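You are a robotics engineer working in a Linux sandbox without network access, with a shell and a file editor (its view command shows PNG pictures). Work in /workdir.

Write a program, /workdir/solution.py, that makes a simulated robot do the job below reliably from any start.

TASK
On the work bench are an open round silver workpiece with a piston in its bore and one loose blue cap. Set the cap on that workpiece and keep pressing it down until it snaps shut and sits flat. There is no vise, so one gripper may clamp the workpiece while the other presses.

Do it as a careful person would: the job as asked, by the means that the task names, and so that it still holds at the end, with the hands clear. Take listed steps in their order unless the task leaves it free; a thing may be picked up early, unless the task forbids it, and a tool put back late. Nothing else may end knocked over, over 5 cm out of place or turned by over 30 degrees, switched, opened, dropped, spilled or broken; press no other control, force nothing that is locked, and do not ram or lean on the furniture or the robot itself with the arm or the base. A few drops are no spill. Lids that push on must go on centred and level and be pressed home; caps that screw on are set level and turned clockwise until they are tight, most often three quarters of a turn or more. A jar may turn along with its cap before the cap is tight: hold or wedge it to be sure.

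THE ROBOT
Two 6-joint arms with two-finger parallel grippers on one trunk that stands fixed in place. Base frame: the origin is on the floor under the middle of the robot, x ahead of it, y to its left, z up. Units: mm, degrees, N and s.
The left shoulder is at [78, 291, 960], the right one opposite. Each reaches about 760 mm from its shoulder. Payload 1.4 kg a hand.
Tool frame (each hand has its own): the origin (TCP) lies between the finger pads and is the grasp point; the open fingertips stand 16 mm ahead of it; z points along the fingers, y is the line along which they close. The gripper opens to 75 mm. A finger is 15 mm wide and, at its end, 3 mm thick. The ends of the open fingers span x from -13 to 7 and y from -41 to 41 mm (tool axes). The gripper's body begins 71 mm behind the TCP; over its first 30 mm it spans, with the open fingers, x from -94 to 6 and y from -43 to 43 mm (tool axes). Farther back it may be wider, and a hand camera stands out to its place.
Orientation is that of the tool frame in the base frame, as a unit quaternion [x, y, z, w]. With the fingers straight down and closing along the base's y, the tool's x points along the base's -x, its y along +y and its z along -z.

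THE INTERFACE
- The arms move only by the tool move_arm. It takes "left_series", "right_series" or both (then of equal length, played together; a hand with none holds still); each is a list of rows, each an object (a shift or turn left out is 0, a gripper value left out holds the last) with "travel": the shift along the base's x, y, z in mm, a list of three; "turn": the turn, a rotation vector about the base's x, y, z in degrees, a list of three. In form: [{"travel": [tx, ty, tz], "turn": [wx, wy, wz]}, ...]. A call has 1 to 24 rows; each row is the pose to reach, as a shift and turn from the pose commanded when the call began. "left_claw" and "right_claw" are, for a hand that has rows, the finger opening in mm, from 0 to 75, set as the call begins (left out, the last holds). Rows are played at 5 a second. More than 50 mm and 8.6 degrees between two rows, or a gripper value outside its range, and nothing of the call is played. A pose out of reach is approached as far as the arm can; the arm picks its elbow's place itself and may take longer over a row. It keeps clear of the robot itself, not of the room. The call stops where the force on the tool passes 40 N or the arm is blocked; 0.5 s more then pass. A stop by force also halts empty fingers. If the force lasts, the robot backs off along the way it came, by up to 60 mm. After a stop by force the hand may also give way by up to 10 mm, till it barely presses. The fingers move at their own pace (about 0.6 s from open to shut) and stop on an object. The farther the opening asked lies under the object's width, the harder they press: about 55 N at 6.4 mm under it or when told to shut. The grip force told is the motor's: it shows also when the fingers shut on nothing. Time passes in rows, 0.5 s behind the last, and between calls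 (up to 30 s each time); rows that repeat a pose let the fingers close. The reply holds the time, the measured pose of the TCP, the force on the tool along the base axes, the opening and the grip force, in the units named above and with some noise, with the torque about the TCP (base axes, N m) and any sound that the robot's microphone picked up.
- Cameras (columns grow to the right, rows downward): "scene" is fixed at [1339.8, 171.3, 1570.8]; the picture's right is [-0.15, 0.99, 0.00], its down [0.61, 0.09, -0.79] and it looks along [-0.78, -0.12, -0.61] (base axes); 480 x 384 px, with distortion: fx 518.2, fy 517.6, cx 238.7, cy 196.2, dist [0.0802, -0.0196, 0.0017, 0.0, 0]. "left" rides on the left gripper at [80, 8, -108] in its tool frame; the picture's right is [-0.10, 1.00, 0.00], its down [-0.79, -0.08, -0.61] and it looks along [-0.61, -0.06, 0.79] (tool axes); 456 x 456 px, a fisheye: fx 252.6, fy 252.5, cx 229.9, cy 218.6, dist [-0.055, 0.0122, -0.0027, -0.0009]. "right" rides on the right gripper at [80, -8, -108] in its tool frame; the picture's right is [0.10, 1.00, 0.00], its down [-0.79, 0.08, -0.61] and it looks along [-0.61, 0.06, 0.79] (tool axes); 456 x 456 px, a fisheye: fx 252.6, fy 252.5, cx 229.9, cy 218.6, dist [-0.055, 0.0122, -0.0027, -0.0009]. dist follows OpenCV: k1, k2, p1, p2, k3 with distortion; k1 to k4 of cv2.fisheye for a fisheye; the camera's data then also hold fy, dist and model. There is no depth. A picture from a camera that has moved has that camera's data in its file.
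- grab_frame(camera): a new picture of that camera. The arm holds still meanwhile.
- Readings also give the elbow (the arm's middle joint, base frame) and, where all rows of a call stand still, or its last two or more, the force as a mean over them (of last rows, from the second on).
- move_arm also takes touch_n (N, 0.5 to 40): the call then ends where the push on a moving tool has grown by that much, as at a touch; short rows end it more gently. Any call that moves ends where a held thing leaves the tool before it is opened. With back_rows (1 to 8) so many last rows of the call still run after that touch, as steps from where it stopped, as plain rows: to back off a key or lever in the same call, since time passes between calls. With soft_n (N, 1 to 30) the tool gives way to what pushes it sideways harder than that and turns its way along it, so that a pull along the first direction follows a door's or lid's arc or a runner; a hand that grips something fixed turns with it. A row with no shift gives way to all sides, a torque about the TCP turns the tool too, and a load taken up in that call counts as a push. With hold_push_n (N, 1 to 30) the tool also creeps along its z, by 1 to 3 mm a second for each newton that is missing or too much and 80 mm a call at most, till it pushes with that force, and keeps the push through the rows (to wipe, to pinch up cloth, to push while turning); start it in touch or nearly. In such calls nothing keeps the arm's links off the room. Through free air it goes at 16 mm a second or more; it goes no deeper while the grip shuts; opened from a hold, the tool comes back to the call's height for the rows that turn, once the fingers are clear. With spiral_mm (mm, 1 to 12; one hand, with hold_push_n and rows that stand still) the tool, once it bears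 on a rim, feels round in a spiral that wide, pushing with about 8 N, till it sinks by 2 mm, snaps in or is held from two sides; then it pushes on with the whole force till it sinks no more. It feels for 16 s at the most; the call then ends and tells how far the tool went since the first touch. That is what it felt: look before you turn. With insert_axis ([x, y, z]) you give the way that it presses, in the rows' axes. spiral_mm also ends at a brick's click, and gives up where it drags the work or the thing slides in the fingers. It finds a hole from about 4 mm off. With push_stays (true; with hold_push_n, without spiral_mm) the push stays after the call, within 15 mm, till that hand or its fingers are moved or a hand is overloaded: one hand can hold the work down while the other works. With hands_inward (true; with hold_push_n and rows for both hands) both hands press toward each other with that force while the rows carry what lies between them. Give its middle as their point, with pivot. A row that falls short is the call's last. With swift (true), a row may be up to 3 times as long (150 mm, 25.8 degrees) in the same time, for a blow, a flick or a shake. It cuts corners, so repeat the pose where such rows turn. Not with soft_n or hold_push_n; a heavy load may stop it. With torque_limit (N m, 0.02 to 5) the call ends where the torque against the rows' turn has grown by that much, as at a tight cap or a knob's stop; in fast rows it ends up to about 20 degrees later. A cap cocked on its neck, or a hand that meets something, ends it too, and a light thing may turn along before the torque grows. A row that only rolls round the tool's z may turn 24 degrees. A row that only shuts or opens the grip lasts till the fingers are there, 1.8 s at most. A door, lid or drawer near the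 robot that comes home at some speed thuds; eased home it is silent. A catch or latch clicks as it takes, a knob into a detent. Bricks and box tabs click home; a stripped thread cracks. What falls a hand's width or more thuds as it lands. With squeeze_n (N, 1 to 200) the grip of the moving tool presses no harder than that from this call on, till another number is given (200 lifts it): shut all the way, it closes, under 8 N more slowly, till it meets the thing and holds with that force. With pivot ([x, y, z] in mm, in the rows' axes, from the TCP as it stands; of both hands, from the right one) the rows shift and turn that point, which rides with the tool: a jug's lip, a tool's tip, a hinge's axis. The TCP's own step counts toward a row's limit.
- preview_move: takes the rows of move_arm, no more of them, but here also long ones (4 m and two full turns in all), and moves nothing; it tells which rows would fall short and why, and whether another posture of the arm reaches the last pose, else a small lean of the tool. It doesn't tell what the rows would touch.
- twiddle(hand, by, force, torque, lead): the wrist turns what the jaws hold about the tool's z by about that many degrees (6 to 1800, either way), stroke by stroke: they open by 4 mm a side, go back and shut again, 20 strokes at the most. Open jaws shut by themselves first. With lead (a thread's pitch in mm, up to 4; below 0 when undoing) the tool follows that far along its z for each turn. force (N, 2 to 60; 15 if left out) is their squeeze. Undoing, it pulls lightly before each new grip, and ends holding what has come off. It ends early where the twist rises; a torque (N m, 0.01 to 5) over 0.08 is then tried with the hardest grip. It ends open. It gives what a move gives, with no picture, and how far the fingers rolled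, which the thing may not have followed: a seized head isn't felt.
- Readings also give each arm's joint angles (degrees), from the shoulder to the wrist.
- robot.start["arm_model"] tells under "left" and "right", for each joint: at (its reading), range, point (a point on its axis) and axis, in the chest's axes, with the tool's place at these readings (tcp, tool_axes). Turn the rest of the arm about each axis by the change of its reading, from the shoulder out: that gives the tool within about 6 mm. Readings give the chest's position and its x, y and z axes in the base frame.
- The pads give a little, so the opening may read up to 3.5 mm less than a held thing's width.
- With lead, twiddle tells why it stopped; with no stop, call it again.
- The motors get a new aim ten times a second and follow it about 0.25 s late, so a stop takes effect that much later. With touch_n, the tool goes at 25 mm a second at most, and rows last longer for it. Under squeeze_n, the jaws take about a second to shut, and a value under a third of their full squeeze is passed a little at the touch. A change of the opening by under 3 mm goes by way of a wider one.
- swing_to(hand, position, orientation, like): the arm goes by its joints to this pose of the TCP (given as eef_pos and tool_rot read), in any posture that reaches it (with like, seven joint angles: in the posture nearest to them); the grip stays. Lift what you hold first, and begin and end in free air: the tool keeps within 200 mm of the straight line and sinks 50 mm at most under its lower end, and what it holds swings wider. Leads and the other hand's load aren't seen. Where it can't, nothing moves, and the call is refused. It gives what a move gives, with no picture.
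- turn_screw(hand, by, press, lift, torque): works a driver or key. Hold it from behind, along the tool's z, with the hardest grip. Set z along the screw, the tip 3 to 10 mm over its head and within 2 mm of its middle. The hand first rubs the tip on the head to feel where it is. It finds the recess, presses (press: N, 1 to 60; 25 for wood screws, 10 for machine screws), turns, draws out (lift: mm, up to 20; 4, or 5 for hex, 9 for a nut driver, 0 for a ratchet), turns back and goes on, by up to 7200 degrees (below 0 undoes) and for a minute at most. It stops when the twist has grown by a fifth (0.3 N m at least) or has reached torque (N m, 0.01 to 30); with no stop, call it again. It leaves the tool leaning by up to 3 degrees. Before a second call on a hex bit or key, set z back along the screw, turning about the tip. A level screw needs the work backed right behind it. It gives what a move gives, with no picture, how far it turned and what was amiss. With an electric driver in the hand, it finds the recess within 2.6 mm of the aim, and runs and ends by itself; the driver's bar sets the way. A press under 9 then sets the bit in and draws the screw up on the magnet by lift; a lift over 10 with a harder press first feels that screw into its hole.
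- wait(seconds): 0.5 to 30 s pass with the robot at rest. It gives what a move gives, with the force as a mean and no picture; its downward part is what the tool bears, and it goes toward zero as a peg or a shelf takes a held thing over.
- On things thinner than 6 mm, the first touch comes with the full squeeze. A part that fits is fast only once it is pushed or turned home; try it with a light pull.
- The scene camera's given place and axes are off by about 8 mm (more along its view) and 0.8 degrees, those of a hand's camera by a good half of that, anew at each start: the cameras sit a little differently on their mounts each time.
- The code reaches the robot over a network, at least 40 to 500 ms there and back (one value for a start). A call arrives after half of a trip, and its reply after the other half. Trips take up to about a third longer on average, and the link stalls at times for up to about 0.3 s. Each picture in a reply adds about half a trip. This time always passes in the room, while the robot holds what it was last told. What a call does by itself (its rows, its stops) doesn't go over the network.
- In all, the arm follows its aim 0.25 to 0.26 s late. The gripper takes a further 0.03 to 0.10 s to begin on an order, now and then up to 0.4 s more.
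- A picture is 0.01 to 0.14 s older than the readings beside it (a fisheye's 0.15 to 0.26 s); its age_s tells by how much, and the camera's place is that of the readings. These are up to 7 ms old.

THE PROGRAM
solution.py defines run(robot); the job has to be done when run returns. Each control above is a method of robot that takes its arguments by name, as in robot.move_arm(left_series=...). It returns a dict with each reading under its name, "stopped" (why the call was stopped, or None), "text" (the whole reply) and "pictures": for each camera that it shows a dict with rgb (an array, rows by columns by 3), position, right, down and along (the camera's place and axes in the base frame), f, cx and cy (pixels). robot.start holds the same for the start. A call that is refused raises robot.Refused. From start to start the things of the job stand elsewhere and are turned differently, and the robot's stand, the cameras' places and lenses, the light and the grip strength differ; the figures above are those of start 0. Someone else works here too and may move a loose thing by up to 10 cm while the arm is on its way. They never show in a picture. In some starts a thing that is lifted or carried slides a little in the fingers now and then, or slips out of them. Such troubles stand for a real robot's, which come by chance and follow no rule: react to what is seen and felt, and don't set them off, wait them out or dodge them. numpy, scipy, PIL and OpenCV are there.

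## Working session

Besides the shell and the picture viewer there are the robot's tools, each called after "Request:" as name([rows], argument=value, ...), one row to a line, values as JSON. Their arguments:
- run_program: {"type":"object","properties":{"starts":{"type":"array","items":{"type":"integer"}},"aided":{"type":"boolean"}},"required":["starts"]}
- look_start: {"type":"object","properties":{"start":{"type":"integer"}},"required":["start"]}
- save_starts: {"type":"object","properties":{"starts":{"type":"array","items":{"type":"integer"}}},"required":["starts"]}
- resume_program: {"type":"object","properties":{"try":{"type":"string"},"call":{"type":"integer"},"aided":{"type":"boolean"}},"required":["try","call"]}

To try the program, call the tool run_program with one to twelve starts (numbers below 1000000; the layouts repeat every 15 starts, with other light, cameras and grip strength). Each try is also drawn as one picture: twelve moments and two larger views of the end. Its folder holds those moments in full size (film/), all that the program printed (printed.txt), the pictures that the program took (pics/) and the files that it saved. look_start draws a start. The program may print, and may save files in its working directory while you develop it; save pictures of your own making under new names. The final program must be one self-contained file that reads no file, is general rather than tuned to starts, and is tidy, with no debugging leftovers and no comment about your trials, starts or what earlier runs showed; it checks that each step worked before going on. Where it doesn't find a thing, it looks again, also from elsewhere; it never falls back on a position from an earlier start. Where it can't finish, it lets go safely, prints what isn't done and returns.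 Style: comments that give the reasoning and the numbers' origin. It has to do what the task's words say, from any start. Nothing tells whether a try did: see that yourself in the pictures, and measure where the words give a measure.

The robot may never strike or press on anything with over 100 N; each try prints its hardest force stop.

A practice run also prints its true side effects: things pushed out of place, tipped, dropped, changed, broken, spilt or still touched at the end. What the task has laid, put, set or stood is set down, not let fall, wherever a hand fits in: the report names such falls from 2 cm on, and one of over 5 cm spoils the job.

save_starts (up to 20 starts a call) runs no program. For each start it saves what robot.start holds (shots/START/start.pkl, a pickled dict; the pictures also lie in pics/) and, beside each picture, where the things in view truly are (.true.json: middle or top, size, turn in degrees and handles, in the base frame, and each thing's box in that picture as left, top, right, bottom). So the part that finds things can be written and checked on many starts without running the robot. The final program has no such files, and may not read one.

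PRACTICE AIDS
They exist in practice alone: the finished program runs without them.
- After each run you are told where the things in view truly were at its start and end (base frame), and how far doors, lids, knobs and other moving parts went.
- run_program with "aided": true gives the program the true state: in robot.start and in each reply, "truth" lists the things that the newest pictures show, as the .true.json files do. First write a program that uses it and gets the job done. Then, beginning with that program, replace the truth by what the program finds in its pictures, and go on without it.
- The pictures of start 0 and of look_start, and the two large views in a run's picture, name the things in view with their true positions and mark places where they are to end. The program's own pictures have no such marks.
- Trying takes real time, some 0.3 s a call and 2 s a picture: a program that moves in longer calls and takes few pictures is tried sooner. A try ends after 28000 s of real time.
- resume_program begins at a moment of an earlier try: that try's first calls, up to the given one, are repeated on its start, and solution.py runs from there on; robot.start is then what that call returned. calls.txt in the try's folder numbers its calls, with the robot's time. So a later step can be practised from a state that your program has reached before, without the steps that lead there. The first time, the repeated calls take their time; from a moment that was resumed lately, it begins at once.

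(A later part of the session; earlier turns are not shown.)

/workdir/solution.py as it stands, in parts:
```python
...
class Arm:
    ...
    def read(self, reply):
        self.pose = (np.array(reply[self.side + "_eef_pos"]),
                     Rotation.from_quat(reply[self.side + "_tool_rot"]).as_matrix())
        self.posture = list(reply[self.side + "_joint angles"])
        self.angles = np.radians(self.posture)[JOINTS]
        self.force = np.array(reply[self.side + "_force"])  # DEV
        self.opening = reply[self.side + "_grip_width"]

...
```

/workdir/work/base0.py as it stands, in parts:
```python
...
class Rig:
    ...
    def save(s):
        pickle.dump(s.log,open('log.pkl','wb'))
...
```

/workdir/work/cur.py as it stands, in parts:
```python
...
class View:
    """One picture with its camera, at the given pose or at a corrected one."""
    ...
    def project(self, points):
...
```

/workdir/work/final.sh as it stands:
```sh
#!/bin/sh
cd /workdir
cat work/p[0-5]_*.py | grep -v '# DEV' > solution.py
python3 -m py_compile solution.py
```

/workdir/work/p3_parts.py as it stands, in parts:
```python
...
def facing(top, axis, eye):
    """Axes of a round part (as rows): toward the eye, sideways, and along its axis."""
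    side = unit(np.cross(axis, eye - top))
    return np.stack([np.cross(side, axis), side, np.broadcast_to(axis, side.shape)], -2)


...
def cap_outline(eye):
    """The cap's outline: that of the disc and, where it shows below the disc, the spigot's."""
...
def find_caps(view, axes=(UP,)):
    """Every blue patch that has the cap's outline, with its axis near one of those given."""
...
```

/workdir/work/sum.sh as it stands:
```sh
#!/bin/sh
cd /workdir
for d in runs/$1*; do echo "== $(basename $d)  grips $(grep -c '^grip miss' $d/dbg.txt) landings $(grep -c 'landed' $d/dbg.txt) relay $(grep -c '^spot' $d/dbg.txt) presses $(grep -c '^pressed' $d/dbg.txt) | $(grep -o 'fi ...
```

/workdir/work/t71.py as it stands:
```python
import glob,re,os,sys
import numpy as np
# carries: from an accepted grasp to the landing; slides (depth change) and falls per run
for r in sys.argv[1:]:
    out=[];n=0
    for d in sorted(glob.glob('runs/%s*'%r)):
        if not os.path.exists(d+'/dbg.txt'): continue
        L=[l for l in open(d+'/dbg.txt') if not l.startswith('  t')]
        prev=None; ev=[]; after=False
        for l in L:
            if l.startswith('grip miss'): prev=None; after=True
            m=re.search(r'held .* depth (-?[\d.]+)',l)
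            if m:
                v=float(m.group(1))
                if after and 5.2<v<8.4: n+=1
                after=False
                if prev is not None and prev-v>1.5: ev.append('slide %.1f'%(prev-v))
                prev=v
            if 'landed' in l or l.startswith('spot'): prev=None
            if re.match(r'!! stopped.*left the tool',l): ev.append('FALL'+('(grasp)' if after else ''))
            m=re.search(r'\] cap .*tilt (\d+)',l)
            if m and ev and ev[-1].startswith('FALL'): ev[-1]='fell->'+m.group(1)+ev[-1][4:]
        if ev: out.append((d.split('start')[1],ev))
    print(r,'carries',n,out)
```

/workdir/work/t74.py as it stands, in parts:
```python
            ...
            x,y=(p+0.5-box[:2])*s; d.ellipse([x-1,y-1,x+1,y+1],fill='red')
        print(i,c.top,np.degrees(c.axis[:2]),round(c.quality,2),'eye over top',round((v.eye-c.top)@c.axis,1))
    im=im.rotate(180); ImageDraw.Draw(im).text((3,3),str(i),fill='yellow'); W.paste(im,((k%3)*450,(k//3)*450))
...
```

```bash
cd /workdir && sh work/sum.sh 066 && python work/t71.py 066
```

```text
== 066_start0  grips 1 landings 1 relay 0 presses 1 |  [ 0.4 -0.2] 1.00 gap -0.2 3.02 TRUE [ 0.  0. -3.] tilt 0 W [658. 102.
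== 066_start127  grips 2 landings 1 relay 0 presses 1 |  [1.7 1.3] 1.00 gap 0.0 2.97 TRUE [ 0.  0. -3.] tilt 0 W [617.  47.]
== 066_start13  grips 2 landings 1 relay 1 presses 1 |  [1.3 0.3] 1.00 gap 0.3 1.93 TRUE [ 0.  0. -3.] tilt 0 W [681.  49.]
== 066_start210  grips 2 landings 1 relay 1 presses 1 |  [1.5 0.1] 1.00 gap 0.3 1.91 TRUE [ 0.  0. -3.] tilt 0 W [652. 100.]
== 066_start211  grips 3 landings 1 relay 1 presses 1 |  [ 1.1 -0. ] 1.00 gap 0.3 2.31 TRUE [ 0.  0. -3.] tilt 0 W [698.  79.]
== 066_start232  grips 1 landings 1 relay 0 presses 1 |  [1.6 0.5] 1.00 gap 0.2 1.98 TRUE [ 0.  0. -3.] tilt 0 W [619.  49.]
== 066_start237  grips 2 landings 1 relay 0 presses 2 |  [1.7 2.2] 1.00 gap 0.3 1.94 TRUE [ 0.  0. -3.] tilt 0 W [596.  88.]
== 066_start7  grips 1 landings 1 relay 0 presses 1 |  [1.1 0.9] 1.00 gap 0.0 2.68 TRUE [ 0.  0. -3.] tilt 0 W [619.  49.]
066 carries 11 []
```

```bash
cd /workdir && sh work/final.sh && awk 'length>120' solution.py; grep -n "dbg\|truth\|DEV\|pickle\|CARRY\|open(" solution.py; python -c "import ast;ast.parse(open('solution.py').read());print('ok')"; python -m pyflakes solution.py 2>&1 | head; wc -l solution.py; grep -n -i "start\b\|trial\|run \|earlier" solution.py | head -30; cp solution.py work/final_067.py
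```

```text
ok
python3.13: No module named pyflakes
1239 solution.py
80:        run = unit(self.project(points + 0.2 * tangents) - pixels)
163:def turn_between(start, end):
164:    return Rotation.from_matrix(end @ start.T).as_rotvec()
167:def pose_gap(start, end):
168:    return np.r_[end[0] - start[0], turn_between(start[1], end[1])]
181:    def __init__(self, side, start):
183:        model = start["arm_model"][side]
184:        chest, axes = np.array(start["chest position"]), np.array(start["chest axes"])
197:        self.read(start)
199:        eye, eye_axes = camera_pose(start["pictures"][side])
276:        follows any more, and the elbow may run into its stop."""
319:        self.arms = [Arm(side, robot.start) for side in ("right", "left")]
564:# its sides and the piston's pin. Each run of six points is judged as one stretch.
1054:            # Earlier pictures still count, less by the joints' play and 3 % of the way that the hand has gone.
```

Request:
run_program(starts=[300,301,302,303,304,305,306,307,308,309,310,311])

```text
start 300: the program ran to its end; ended at 192 s after 112 calls; force stops 0; side effects: none; picture: runs/067_start300/film.png
truly, at the start (base frame, mm): capped workpiece middle [656.0, 100.0, 797.0], turned -90.0 degrees; fitted piston middle [656.0, 100.0, 800.0], turned -170.0 degrees; cap middle [710.0, -30.0, 791.0], turned -90.0 degrees
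truly, at the end (base frame, mm): capped workpiece middle [654.0, 99.0, 797.0], turned -90.0 degrees; cap middle [654.0, 99.0, 813.0], turned -77.0 degrees; fitted piston middle [654.0, 99.0, 800.0], turned -169.0 degrees
truly, parts that move: kitchen scale tare button slides from 0 (shut) to 2 (open) mm: -0 at the start, -0 to -0 on the way, -0 at the end
Done: the cap has snapped shut and sits flat.

start 301: the program ran to its end; ended at 296 s after 170 calls; force stops 0; side effects: none; picture: runs/067_start301/film.png
truly, at the start (base frame, mm): capped workpiece middle [700.0, 78.0, 797.0], turned -90.0 degrees; fitted piston middle [700.0, 78.0, 800.0], turned -170.0 degrees; cap middle [710.0, -80.0, 791.0], turned -90.0 degrees
truly, at the end (base frame, mm): capped workpiece middle [699.0, 79.0, 797.0], turned -90.0 degrees; cap middle [699.0, 79.0, 813.0], turned -76.0 degrees
Done: the cap has snapped shut and sits flat.

start 302: the program ran to its end; ended at 105 s after 55 calls; force stops 0; side effects: none; picture: runs/067_start302/film.png
truly, at the start (base frame, mm): capped workpiece middle [564.0, 0.0, 797.0], turned -90.0 degrees; cap middle [610.0, -130.0, 791.0], turned -90.0 degrees; fitted piston middle [564.0, 0.0, 800.0], turned -170.0 degrees
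truly, at the end (base frame, mm): capped workpiece middle [559.0, -3.0, 797.0], turned -90.0 degrees; cap middle [559.0, -3.0, 813.0], turned -77.0 degrees; fitted piston middle [559.0, -3.0, 800.0], turned -169.0 degrees
truly, parts that move: kitchen scale tare button slides from 0 (shut) to 2 (open) mm: -0 at the start, -0 to -0 on the way, -0 at the end
Done: the cap has snapped shut and sits flat.

start 303: the program ran to its end; ended at 116 s after 65 calls; force stops 0; side effects: none; picture: runs/067_start303/film.png
truly, at the start (base frame, mm): capped workpiece middle [573.0, 50.0, 797.0], turned -90.0 degrees; cap middle [610.0, -80.0, 791.0], turned -90.0 degrees; fitted piston middle [573.0, 50.0, 800.0], turned -170.0 degrees
truly, at the end (base frame, mm): capped workpiece middle [584.0, 58.0, 797.0], turned -89.0 degrees; cap middle [584.0, 58.0, 813.0], turned -78.0 degrees; fitted piston middle [584.0, 58.0, 800.0], turned -168.0 degrees
truly, parts that move: kitchen scale tare button slides from 0 (shut) to 2 (open) mm: -0 at the start, -0 to -0 on the way, -0 at the end
Done: the cap has snapped shut and sits flat.

start 304: the program ran to its end; ended at 107 s after 61 calls; force stops 0; side effects: none; picture: runs/067_start304/film.png
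truly, at the start (base frame, mm): capped workpiece middle [556.0, 50.0, 797.0], turned -90.0 degrees; fitted piston middle [556.0, 50.0, 800.0], turned -170.0 degrees; cap middle [610.0, -80.0, 791.0], turned -90.0 degrees
truly, at the end (base frame, mm): capped workpiece middle [556.0, 50.0, 797.0], turned -90.0 degrees; cap middle [556.0, 50.0, 813.0], turned -77.0 degrees; fitted piston middle [556.0, 50.0, 800.0], turned -169.0 degrees
truly, parts that move: kitchen scale tare button slides from 0 (shut) to 2 (open) mm: -0 at the start, -0 to -0 on the way, -0 at the end
Done: the cap has snapped shut and sits flat.

start 305: the program ran to its end; ended at 102 s after 51 calls; force stops 0; side effects: none; picture: runs/067_start305/film.png
truly, at the start (base frame, mm): capped workpiece middle [672.0, 0.0, 797.0], turned -90.0 degrees; cap middle [660.0, -130.0, 791.0], turned -90.0 degrees; fitted piston middle [672.0, 0.0, 800.0], turned -170.0 degrees
truly, at the end (base frame, mm): capped workpiece middle [671.0, 0.0, 797.0], turned -90.0 degrees; cap middle [671.0, 0.0, 813.0], turned -79.0 degrees
truly, parts that move: kitchen scale tare button slides from 0 (shut) to 2 (open) mm: -0 at the start, -0 to -0 on the way, -0 at the end
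Done: the cap has snapped shut and sits flat.

start 306: the program ran to its end; ended at 103 s after 56 calls; force stops 0; side effects: none; picture: runs/067_start306/film.png
truly, at the start (base frame, mm): capped workpiece middle [566.0, 50.0, 797.0], turned -90.0 degrees; fitted piston middle [566.0, 50.0, 800.0], turned -170.0 degrees; cap middle [610.0, -80.0, 791.0], turned -90.0 degrees
truly, at the end (base frame, mm): capped workpiece middle [565.0, 50.0, 797.0], turned -91.0 degrees; cap middle [565.0, 50.0, 813.0], turned -77.0 degrees; fitted piston middle [565.0, 50.0, 800.0], turned -169.0 degrees
truly, parts that move: kitchen scale tare button slides from 0 (shut) to 2 (open) mm: -0 at the start, -0 to -0 on the way, -0 at the end
Done: the cap has snapped shut and sits flat.

start 307: the program ran to its end; ended at 136 s after 73 calls; force stops 0; side effects: none; picture: runs/067_start307/film.png
truly, at the start (base frame, mm): capped workpiece middle [621.0, 50.0, 797.0], turned -90.0 degrees; fitted piston middle [621.0, 50.0, 800.0], turned -170.0 degrees; cap middle [660.0, -80.0, 791.0], turned -90.0 degrees
truly, at the end (base frame, mm): capped workpiece middle [623.0, 52.0, 797.0], turned -90.0 degrees; cap middle [623.0, 52.0, 813.0], turned -78.0 degrees; fitted piston middle [623.0, 51.0, 800.0], turned -169.0 degrees
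truly, parts that move: kitchen scale tare button slides from 0 (shut) to 2 (open) mm: -0 at the start, -0 to -0 on the way, -0 at the end
Done: the cap has snapped shut and sits flat.

start 308: the program ran to its end; ended at 121 s after 67 calls; force stops 0; side effects: none; picture: runs/067_start308/film.png
truly, at the start (base frame, mm): capped workpiece middle [603.0, 50.0, 797.0], turned -90.0 degrees; fitted piston middle [603.0, 50.0, 800.0], turned -170.0 degrees; cap middle [660.0, -80.0, 791.0], turned -90.0 degrees
truly, at the end (base frame, mm): capped workpiece middle [600.0, 48.0, 797.0], turned -90.0 degrees; cap middle [600.0, 48.0, 813.0], turned -77.0 degrees; fitted piston middle [600.0, 48.0, 800.0], turned -170.0 degrees
truly, parts that move: kitchen scale tare button slides from 0 (shut) to 2 (open) mm: -0 at the start, -0 to -0 on the way, -0 at the end
Done: the cap has snapped shut and sits flat.

start 309: the program ran to its end; ended at 106 s after 56 calls; force stops 0; side effects: none; picture: runs/067_start309/film.png
truly, at the start (base frame, mm): capped workpiece middle [617.0, 0.0, 797.0], turned -90.0 degrees; cap middle [660.0, -130.0, 791.0], turned -90.0 degrees; fitted piston middle [617.0, 0.0, 800.0], turned -170.0 degrees
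truly, at the end (base frame, mm): capped workpiece middle [616.0, -1.0, 797.0], turned -90.0 degrees; cap middle [616.0, -1.0, 813.0], turned -77.0 degrees; fitted piston middle [615.0, -1.0, 800.0], turned -167.0 degrees
truly, parts that move: kitchen scale tare button slides from 0 (shut) to 2 (open) mm: -0 at the start, -0 to -0 on the way, -0 at the end
Done: the cap has snapped shut and sits flat.

start 310: the program ran to its end; ended at 127 s after 62 calls; force stops 0; side effects: none; picture: runs/067_start310/film.png
truly, at the start (base frame, mm): capped workpiece middle [723.0, 0.0, 797.0], turned -90.0 degrees; cap middle [710.0, -130.0, 791.0], turned -90.0 degrees
truly, at the end (base frame, mm): capped workpiece middle [728.0, 2.0, 797.0], turned -91.0 degrees
Done: the cap has snapped shut and sits flat.

start 311: the program ran to its end; ended at 189 s after 102 calls; force stops 0; side effects: none; picture: runs/067_start311/film.png
truly, at the start (base frame, mm): capped workpiece middle [700.0, 92.0, 797.0], turned -90.0 degrees
truly, at the end (base frame, mm): capped workpiece middle [700.0, 93.0, 797.0], turned -90.0 degrees
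Done: the cap has snapped shut and sits flat.
```

View /workdir/runs/067_start310/film.png

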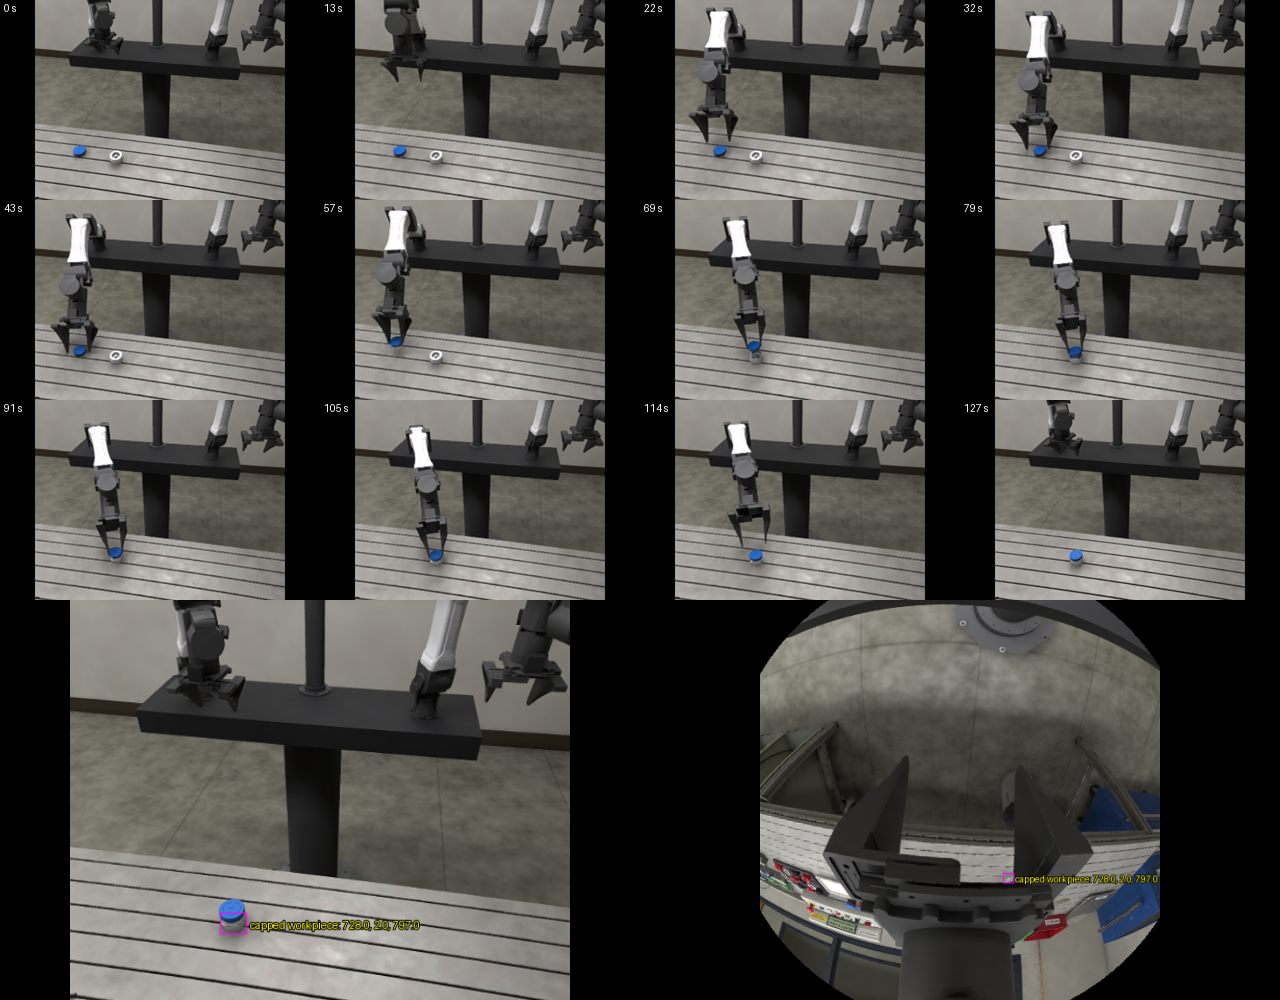

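View /workdir/runs/067_start311/film.png

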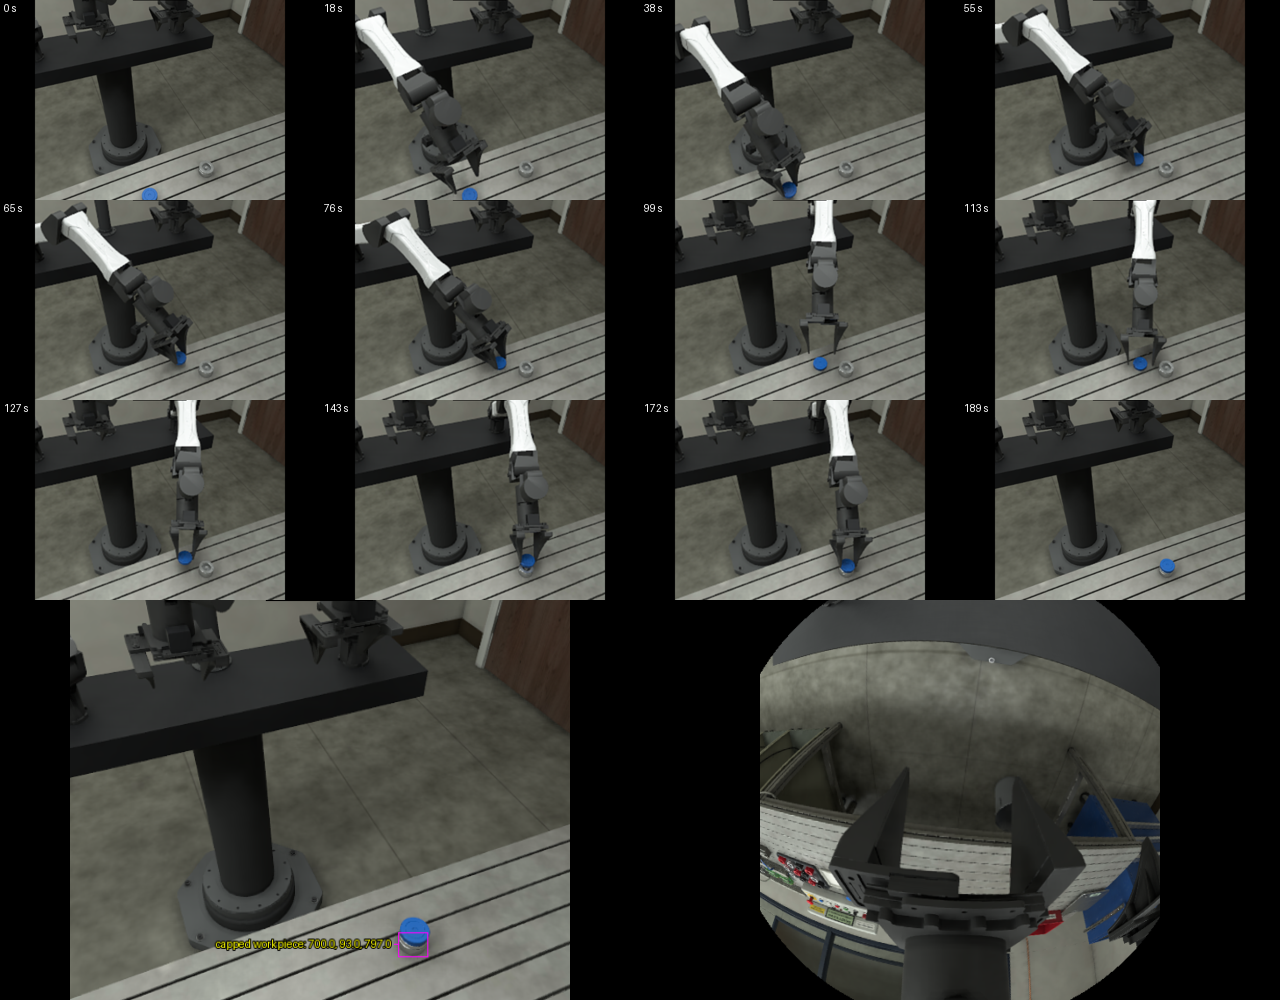

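```bash
cd /workdir; grep -c swing_to runs/067_*/calls.txt; ls runs/067_start310 runs/067_start310/pics | head -60; head -5 runs/067_start310/calls.txt | cut -c1-300
```

```text
runs/067_start300/calls.txt:1
runs/067_start301/calls.txt:0
runs/067_start302/calls.txt:0
runs/067_start303/calls.txt:0
runs/067_start304/calls.txt:0
runs/067_start305/calls.txt:0
runs/067_start306/calls.txt:0
runs/067_start307/calls.txt:0
runs/067_start308/calls.txt:0
runs/067_start309/calls.txt:0
runs/067_start310/calls.txt:0
runs/067_start311/calls.txt:0
runs/067_start310:
calls.txt
film
film.png
pics
printed.txt
solution.py

runs/067_start310/pics:
000_left.json
000_left.png
000_right.json
000_right.png
000_scene.json
000_scene.png
002_right.json
002_right.png
003_left.json
003_left.png
008_right.json
008_right.png
012_right.json
012_right.png
016_right.json
016_right.png
030_right.json
030_right.png
039_right.json
039_right.png
045_right.json
045_right.png
050_right.json
050_right.png
057_right.json
057_right.png
070_right.json
070_right.png
075_right.json
075_right.png
1 4.1 s move_arm
2 4.4 s grab_frame
3 5.1 s grab_frame
4 13.5 s move_arm
5 16.5 s move_arm
```

```bash
cd /workdir && cat > work/t75.py <<'E'
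import sys, glob, os
from PIL import Image, ImageDraw
ds=sys.argv[1:]
n=len(ds); cols=min(n,4); W=Image.new('RGB',(400*cols,400*((n+cols-1)//cols)))
import numpy as np
for k,d in enumerate(ds):
    f=sorted(glob.glob(d+'/pics/*.png'))[-1]
    a=np.array(Image.open(f).convert('RGB')).astype(float)
    m=((a[...,2]-a[...,0])/(a[...,2]+a[...,0]+20)>0.28)
    import cv2
    c,l,st,mid=cv2.connectedComponentsWithStats(m.astype(np.uint8))
    i=min(range(1,c),key=lambda i:np.linalg.norm(mid[i]-[228,130])+(1e4 if st[i,4]<500 else 0))
    x,y=mid[i]; box=(int(x-60),int(y-75),int(x+60),int(y+45))
    im=Image.fromarray((255*(a/255)**.7).astype(np.uint8)).crop(box).resize((400,400),Image.BICUBIC).rotate(180)
    ImageDraw.Draw(im).text((3,3),os.path.basename(d)+' '+os.path.basename(f),fill='yellow'); W.paste(im,((k%cols)*400,(k//cols)*400))
W.save('work/a.png')
E
python work/t75.py runs/067_start310 runs/067_start311 runs/067_start309 runs/067_start303; grep -n -B12 -A6 swing_to runs/067_start300/calls.txt; cat runs/067_start300/printed.txt
```

```text
23-23 42.5 s move_arm
24-24 42.6 s grab_frame
25-25 44.3 s move_arm
26-26 45.5 s move_arm
27-27 46.7 s move_arm
28-28 48.0 s move_arm
29-29 49.4 s move_arm
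30-30 53.8 s move_arm
31-31 53.9 s grab_frame
32-32 55.4 s move_arm
33-33 57.4 s move_arm
34-34 61.0 s move_arm
35:35 61.9 s swing_to
36-36 64.9 s move_arm
37-37 65.0 s grab_frame
38-38 69.9 s move_arm
39-39 71.4 s move_arm
40-40 71.5 s grab_frame
41-41 75.0 s move_arm
Done: the cap has snapped shut and sits flat.
```

View /workdir/work/a.png

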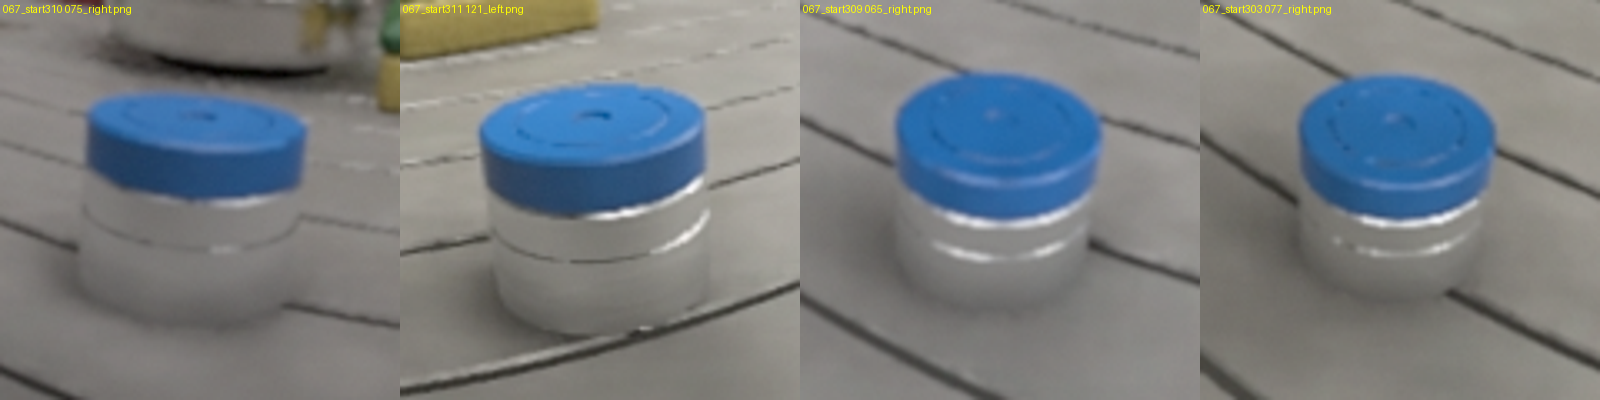

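View /workdir/runs/067_start300/film.png

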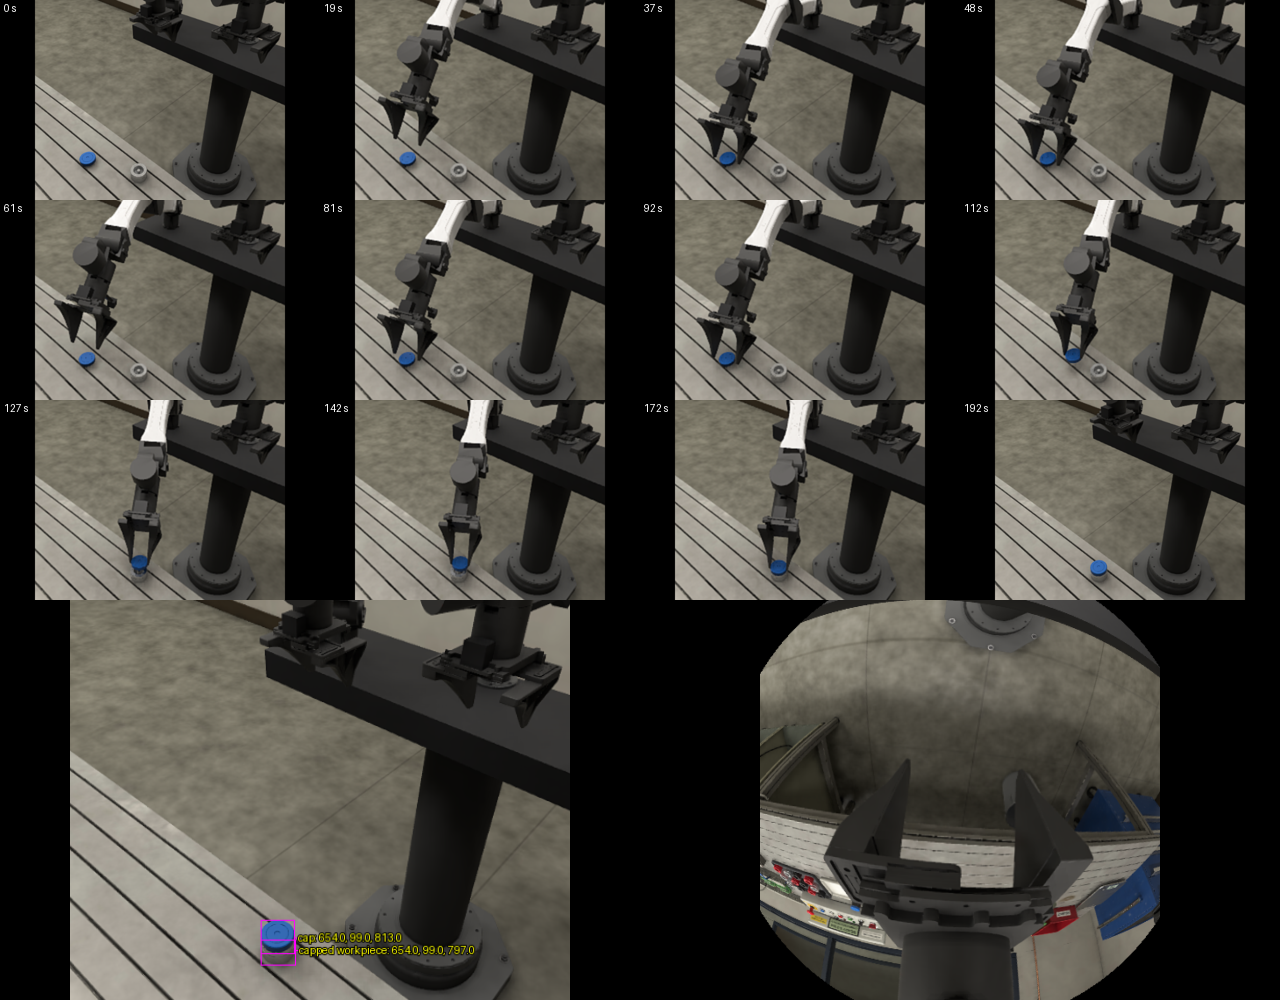

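```bash
cd /workdir && ls runs/067_start300/pics/*.png | head -20; python - <<'E'
from PIL import Image, ImageDraw
import glob, numpy as np, os
fs=sorted(glob.glob('runs/067_start300/pics/0*_right.png'))[3:11]
W=Image.new('RGB',(1600,800))
for k,f in enumerate(fs):
    a=np.array(Image.open(f).convert('RGB')).astype(float)
    im=Image.fromarray((255*(a/255)**.7).astype(np.uint8)).crop((130,90,330,290)).resize((400,400),Image.BICUBIC).rotate(180)
    ImageDraw.Draw(im).text((3,3),os.path.basename(f),fill='yellow'); W.paste(im,((k%4)*400,(k//4)*400))
W.save('work/a.png')
E
```

```text
runs/067_start300/pics/000_left.png
runs/067_start300/pics/000_right.png
runs/067_start300/pics/000_scene.png
runs/067_start300/pics/002_right.png
runs/067_start300/pics/003_left.png
runs/067_start300/pics/007_right.png
runs/067_start300/pics/011_right.png
runs/067_start300/pics/015_right.png
runs/067_start300/pics/027_right.png
runs/067_start300/pics/030_right.png
runs/067_start300/pics/039_right.png
runs/067_start300/pics/046_right.png
runs/067_start300/pics/050_right.png
runs/067_start300/pics/060_right.png
runs/067_start300/pics/069_right.png
runs/067_start300/pics/082_right.png
runs/067_start300/pics/091_right.png
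runs/067_start300/pics/095_right.png
runs/067_start300/pics/099_right.png
runs/067_start300/pics/109_right.png
```

View /workdir/work/a.png

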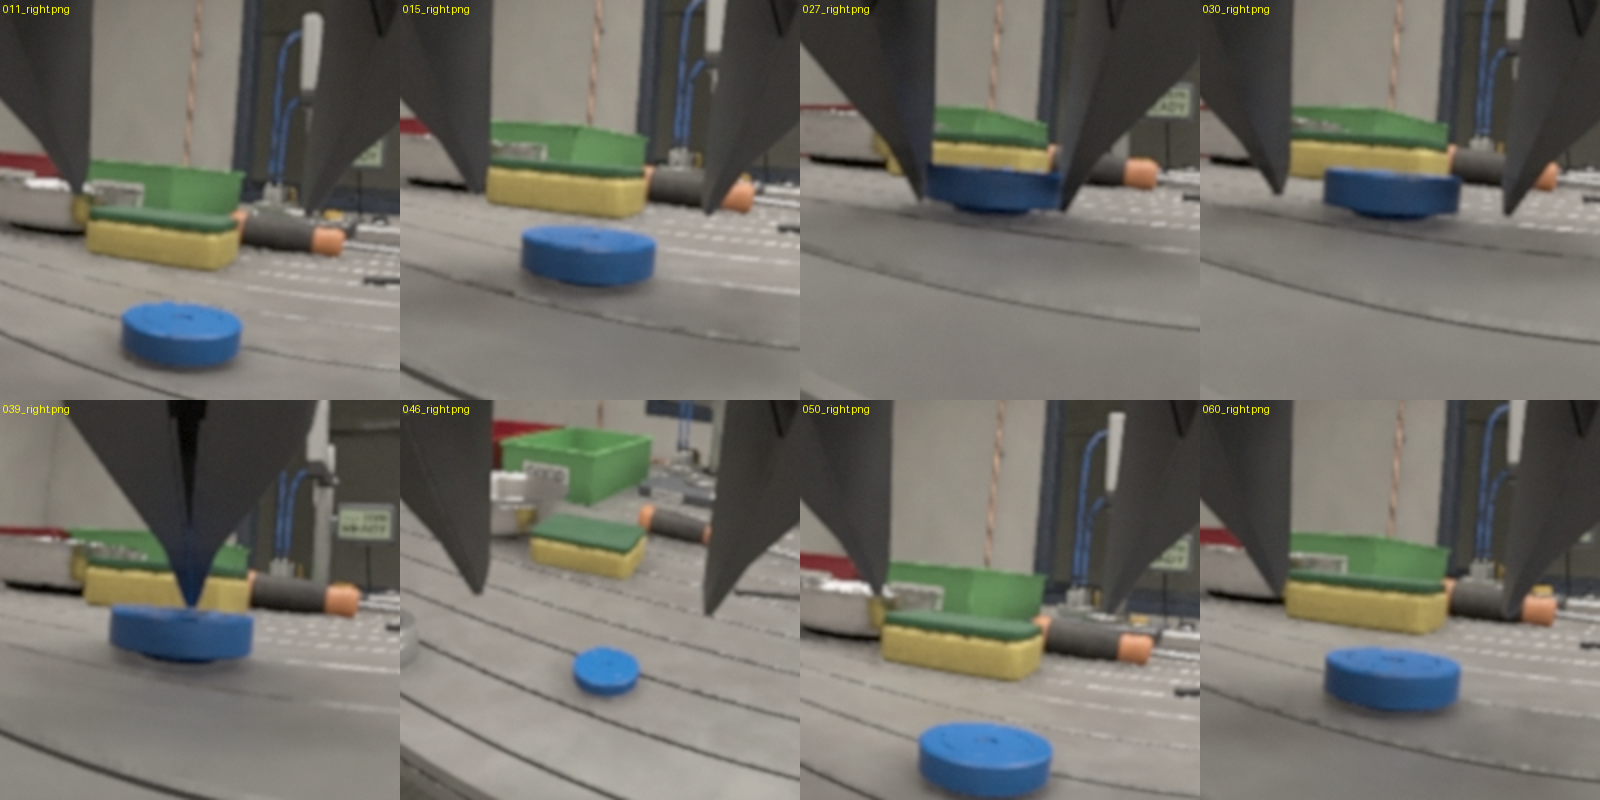

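```bash
cd /workdir && cat > work/t76.py <<'E'
import json, sys, numpy as np
from PIL import Image, ImageDraw
exec(open('work/final_067.py').read())
np.set_printoptions(precision=1,suppress=True)
def load(f):
    p=json.load(open(f.replace('.png','.json'))); p['rgb']=np.array(Image.open(f).convert('RGB')); return p
fs=sys.argv[1:]
W=Image.new('RGB',(450*3,450*((len(fs)+2)//3)))
for k,f in enumerate(fs):
    p=load(f)
    if k==0: print({a:b for a,b in p.items() if a!='rgb'})
    v=View(p); caps=[c for c in find_caps(v) if np.linalg.norm(c.top-v.eye)<200]
    im=Image.fromarray((255*(p['rgb']/255.)**.7).astype(np.uint8))
    box=(155,120,305,270); s=3; im=im.crop(box).resize((450,450),Image.BICUBIC); d=ImageDraw.Draw(im)
    for c in caps:
        ax=facing(c.top,c.axis,v.eye); pts=c.top+(cap_outline(ax@(v.eye-c.top))@ax)[:,0]
        for q in v.project(pts):
            x,y=(q+0.5-box[:2])*s; d.ellipse([x-1,y-1,x+1,y+1],fill='red')
        print(f[-14:],c.top,np.degrees(c.axis[:2]),round(c.quality,2),'eye over top',round((v.eye-c.top)@c.axis,1),'eye',v.eye)
    im=im.rotate(180); ImageDraw.Draw(im).text((3,3),f[-14:],fill='yellow'); W.paste(im,((k%3)*450,(k//3)*450))
W.save('work/a.png')
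E
P=runs/067_start300/pics; python work/t76.py $P/011_right.png $P/015_right.png $P/027_right.png $P/030_right.png $P/039_right.png $P/060_right.png
```

```text
{'position': [569.9, -95.8, 841.7], 'right': [-0.4304, 0.8993, -0.0768], 'down': [-0.0873, 0.0432, 0.9953], 'along': [0.8984, 0.435, 0.06], 'f': 252.6, 'cx': 229.9, 'cy': 218.6, 'fy': 252.5, 'dist': [-0.055, 0.0122, -0.0027, -0.0009], 'model': 'fisheye', 'age_s': 0.183}
/011_right.png [718.  -23.  791.9] [-0.7 -0.7] 1.0 eye over top 52.6 eye [569.9 -95.8 841.7]
/011_right.png [ 737.  -165.8  823.4] [5.8 0.1] 0.53 eye over top 1.5 eye [569.9 -95.8 841.7]
/015_right.png [719.2 -23.1 793.1] [-0.5 -0.7] 1.0 eye over top 26.8 eye [583.6 -89.7 817.8]
/027_right.png [718.7 -23.2 794.8] [-0.9 -0.1] 0.89 eye over top 4.5 eye [584.9 -88.5 797.2]
/027_right.png [688.8  70.8 810.7] [ 0.8 -5.3] 0.75 eye over top -0.2 eye [584.9 -88.5 797.2]
/030_right.png [722.2 -20.4 793.9] [-0.2  0.1] 0.9 eye over top 5.1 eye [585.2 -88.2 798.6]
/030_right.png [689.1  71.  811.7] [ 0.8 -5.2] 0.76 eye over top 0.2 eye [585.2 -88.2 798.6]
/039_right.png [718.7 -19.2 794.3] [ 0.7 -0.6] 0.96 eye over top 9.4 eye [591.  -84.6 804.6]
/039_right.png [637.8   3.9 818.1] [ 5.4 -5.2] 0.5 eye over top -9.8 eye [591.  -84.6 804.6]
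/060_right.png [722.1 -26.7 793.4] [-0.6 -1.1] 1.0 eye over top 31.8 eye [587.5 -90.5 822.5]
/060_right.png [635.   -0.9 832.6] [4.2 3.3] 0.52 eye over top -18.7 eye [587.5 -90.5 822.5]
```

Request:
run_program(starts=[312,313,314,315,316,317,318,319,320,321,322,323])

```text
start 312: the program ran to its end; ended at 174 s after 97 calls; force stops 0; side effects: none; picture: runs/068_start312/film.png
truly, at the start (base frame, mm): capped workpiece middle [600.0, 89.0, 797.0], turned -90.0 degrees; fitted piston middle [600.0, 89.0, 800.0], turned -170.0 degrees; cap middle [610.0, -80.0, 791.0], turned -90.0 degrees
truly, at the end (base frame, mm): capped workpiece middle [598.0, 89.0, 797.0], turned -90.0 degrees; cap middle [598.0, 89.0, 813.0], turned -76.0 degrees; fitted piston middle [598.0, 88.0, 800.0], turned -169.0 degrees
truly, parts that move: left press button slides from 0 (shut) to 4 (open) mm: -0 at the start, -0 to -0 on the way, -0 at the end; measure button slides from 0 (shut) to 4 (open) mm: -0 at the start, -0 to -0 on the way, -0 at the end; kitchen scale tare button slides from 0 (shut) to 2 (open) mm: -0 at the start, -0 to -0 on the way, -0 at the end
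Done: the cap has snapped shut and sits flat.

start 313: the program ran to its end; ended at 152 s after 79 calls; force stops 0; side effects: none; picture: runs/068_start313/film.png
truly, at the start (base frame, mm): capped workpiece middle [683.0, 50.0, 797.0], turned -90.0 degrees; cap middle [660.0, -80.0, 791.0], turned -90.0 degrees; fitted piston middle [683.0, 50.0, 800.0], turned -170.0 degrees
truly, at the end (base frame, mm): capped workpiece middle [683.0, 51.0, 797.0], turned -90.0 degrees; cap middle [683.0, 51.0, 813.0], turned -78.0 degrees
Done: the cap has snapped shut and sits flat.

start 314: the program ran to its end; ended at 149 s after 79 calls; force stops 0; side effects: none; picture: runs/068_start314/film.png
truly, at the start (base frame, mm): capped workpiece middle [683.0, 50.0, 797.0], turned -90.0 degrees; cap middle [660.0, -80.0, 791.0], turned -90.0 degrees; fitted piston middle [683.0, 50.0, 800.0], turned -170.0 degrees
truly, at the end (base frame, mm): capped workpiece middle [681.0, 60.0, 797.0], turned -91.0 degrees; cap middle [681.0, 60.0, 813.0], turned -80.0 degrees; fitted piston middle [681.0, 61.0, 800.0], turned -170.0 degrees
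truly, parts that move: left press button slides from 0 (shut) to 4 (open) mm: -0 at the start, -0 to -0 on the way, -0 at the end; kitchen scale tare button slides from 0 (shut) to 2 (open) mm: -0 at the start, -0 to -0 on the way, -0 at the end; measure button slides from 0 (shut) to 4 (open) mm: -0 at the start, -0 to -0 on the way, -0 at the end
Done: the cap has snapped shut and sits flat.

start 315: the program ran to its end; ended at 228 s after 105 calls; force stops 0; side effects: none; picture: runs/068_start315/film.png
truly, at the start (base frame, mm): capped workpiece middle [656.0, 100.0, 797.0], turned -90.0 degrees; fitted piston middle [656.0, 100.0, 800.0], turned -170.0 degrees
truly, at the end (base frame, mm): capped workpiece middle [655.0, 102.0, 797.0], turned -90.0 degrees; cap middle [655.0, 102.0, 813.0], turned -79.0 degrees
Done: the cap has snapped shut and sits flat.

start 316: the program ran to its end; ended at 194 s after 110 calls; force stops 0; side effects: none; picture: runs/068_start316/film.png
truly, at the start (base frame, mm): capped workpiece middle [700.0, 78.0, 797.0], turned -90.0 degrees; cap middle [710.0, -80.0, 791.0], turned -90.0 degrees
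truly, at the end (base frame, mm): capped workpiece middle [698.0, 79.0, 797.0], turned -90.0 degrees
Done: the cap has snapped shut and sits flat.

start 317: the program ran to its end; ended at 117 s after 55 calls; force stops 0; side effects: none; picture: runs/068_start317/film.png
truly, at the start (base frame, mm): capped workpiece middle [564.0, 0.0, 797.0], turned -90.0 degrees; cap middle [610.0, -130.0, 791.0], turned -90.0 degrees; fitted piston middle [564.0, 0.0, 800.0], turned -170.0 degrees
truly, at the end (base frame, mm): capped workpiece middle [562.0, -2.0, 797.0], turned -90.0 degrees; cap middle [562.0, -2.0, 813.0], turned -76.0 degrees; fitted piston middle [562.0, -2.0, 800.0], turned -169.0 degrees
truly, parts that move: kitchen scale tare button slides from 0 (shut) to 2 (open) mm: -0 at the start, -0 to -0 on the way, -0 at the end
Done: the cap has snapped shut and sits flat.

start 318: the program ran to its end; ended at 122 s after 66 calls; force stops 0; side effects: none; picture: runs/068_start318/film.png
truly, at the start (base frame, mm): capped workpiece middle [573.0, 50.0, 797.0], turned -90.0 degrees; cap middle [610.0, -80.0, 791.0], turned -90.0 degrees; fitted piston middle [573.0, 50.0, 800.0], turned -170.0 degrees
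truly, at the end (base frame, mm): capped workpiece middle [579.0, 54.0, 797.0], turned -91.0 degrees; cap middle [579.0, 54.0, 813.0], turned -78.0 degrees; fitted piston middle [579.0, 54.0, 800.0], turned -169.0 degrees
truly, parts that move: kitchen scale tare button slides from 0 (shut) to 2 (open) mm: -0 at the start, -0 to -0 on the way, -0 at the end
Done: the cap has snapped shut and sits flat.

start 319: the program ran to its end; ended at 119 s after 62 calls; force stops 0; side effects: none; picture: runs/068_start319/film.png
truly, at the start (base frame, mm): capped workpiece middle [556.0, 50.0, 797.0], turned -90.0 degrees; cap middle [610.0, -80.0, 791.0], turned -90.0 degrees; fitted piston middle [556.0, 50.0, 800.0], turned -170.0 degrees
truly, at the end (base frame, mm): capped workpiece middle [554.0, 48.0, 797.0], turned -90.0 degrees; cap middle [554.0, 48.0, 813.0], turned -78.0 degrees; fitted piston middle [554.0, 48.0, 800.0], turned -170.0 degrees
truly, parts that move: kitchen scale tare button slides from 0 (shut) to 2 (open) mm: -0 at the start, -0 to -0 on the way, -0 at the end
Done: the cap has snapped shut and sits flat.

start 320: the program ran to its end; ended at 101 s after 49 calls; force stops 0; side effects: none; picture: runs/068_start320/film.png
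truly, at the start (base frame, mm): capped workpiece middle [672.0, 0.0, 797.0], turned -90.0 degrees; cap middle [660.0, -130.0, 791.0], turned -90.0 degrees; fitted piston middle [672.0, 0.0, 800.0], turned -170.0 degrees
truly, at the end (base frame, mm): capped workpiece middle [670.0, 1.0, 797.0], turned -91.0 degrees; cap middle [670.0, 1.0, 813.0], turned -80.0 degrees
truly, parts that move: kitchen scale tare button slides from 0 (shut) to 2 (open) mm: -0 at the start, -0 to -0 on the way, -0 at the end
Done: the cap has snapped shut and sits flat.

start 321: the program ran to its end; ended at 107 s after 54 calls; force stops 0; side effects: none; picture: runs/068_start321/film.png
truly, at the start (base frame, mm): capped workpiece middle [566.0, 50.0, 797.0], turned -90.0 degrees; cap middle [610.0, -80.0, 791.0], turned -90.0 degrees; fitted piston middle [566.0, 50.0, 800.0], turned -170.0 degrees
truly, at the end (base frame, mm): capped workpiece middle [565.0, 50.0, 797.0], turned -90.0 degrees; cap middle [565.0, 50.0, 813.0], turned -77.0 degrees; fitted piston middle [564.0, 50.0, 800.0], turned -169.0 degrees
truly, parts that move: kitchen scale tare button slides from 0 (shut) to 2 (open) mm: -0 at the start, -0 to -0 on the way, -0 at the end
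Done: the cap has snapped shut and sits flat.

start 322: the program ran to its end; ended at 143 s after 81 calls; force stops 0; side effects: none; picture: runs/068_start322/film.png
truly, at the start (base frame, mm): capped workpiece middle [621.0, 50.0, 797.0], turned -90.0 degrees; fitted piston middle [621.0, 50.0, 800.0], turned -170.0 degrees; cap middle [660.0, -80.0, 791.0], turned -90.0 degrees
truly, at the end (base frame, mm): capped workpiece middle [624.0, 51.0, 797.0], turned -90.0 degrees; cap middle [624.0, 51.0, 813.0], turned -78.0 degrees; fitted piston middle [624.0, 52.0, 800.0], turned -169.0 degrees
truly, parts that move: kitchen scale tare button slides from 0 (shut) to 2 (open) mm: -0 at the start, -0 to -0 on the way, -0 at the end
Done: the cap has snapped shut and sits flat.

start 323: the program ran to its end; ended at 132 s after 67 calls; force stops 0; side effects: none; picture: runs/068_start323/film.png
truly, at the start (base frame, mm): capped workpiece middle [603.0, 50.0, 797.0], turned -90.0 degrees; fitted piston middle [603.0, 50.0, 800.0], turned -170.0 degrees; cap middle [660.0, -80.0, 791.0], turned -90.0 degrees
truly, at the end (base frame, mm): capped workpiece middle [601.0, 49.0, 797.0], turned -90.0 degrees; cap middle [601.0, 49.0, 813.0], turned -78.0 degrees; fitted piston middle [600.0, 49.0, 800.0], turned -168.0 degrees
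truly, parts that move: kitchen scale tare button slides from 0 (shut) to 2 (open) mm: -0 at the start, -0 to -0 on the way, -0 at the end
Done: the cap has snapped shut and sits flat.
```

```bash
cd /workdir; grep -c swing_to runs/068_*/calls.txt; python work/t75.py runs/068_start316 runs/068_start315 runs/068_start314 runs/068_start312
```

```text
runs/068_start312/calls.txt:0
runs/068_start313/calls.txt:1
runs/068_start314/calls.txt:0
runs/068_start315/calls.txt:0
runs/068_start316/calls.txt:0
runs/068_start317/calls.txt:0
runs/068_start318/calls.txt:0
runs/068_start319/calls.txt:0
runs/068_start320/calls.txt:0
runs/068_start321/calls.txt:0
runs/068_start322/calls.txt:0
runs/068_start323/calls.txt:0
```

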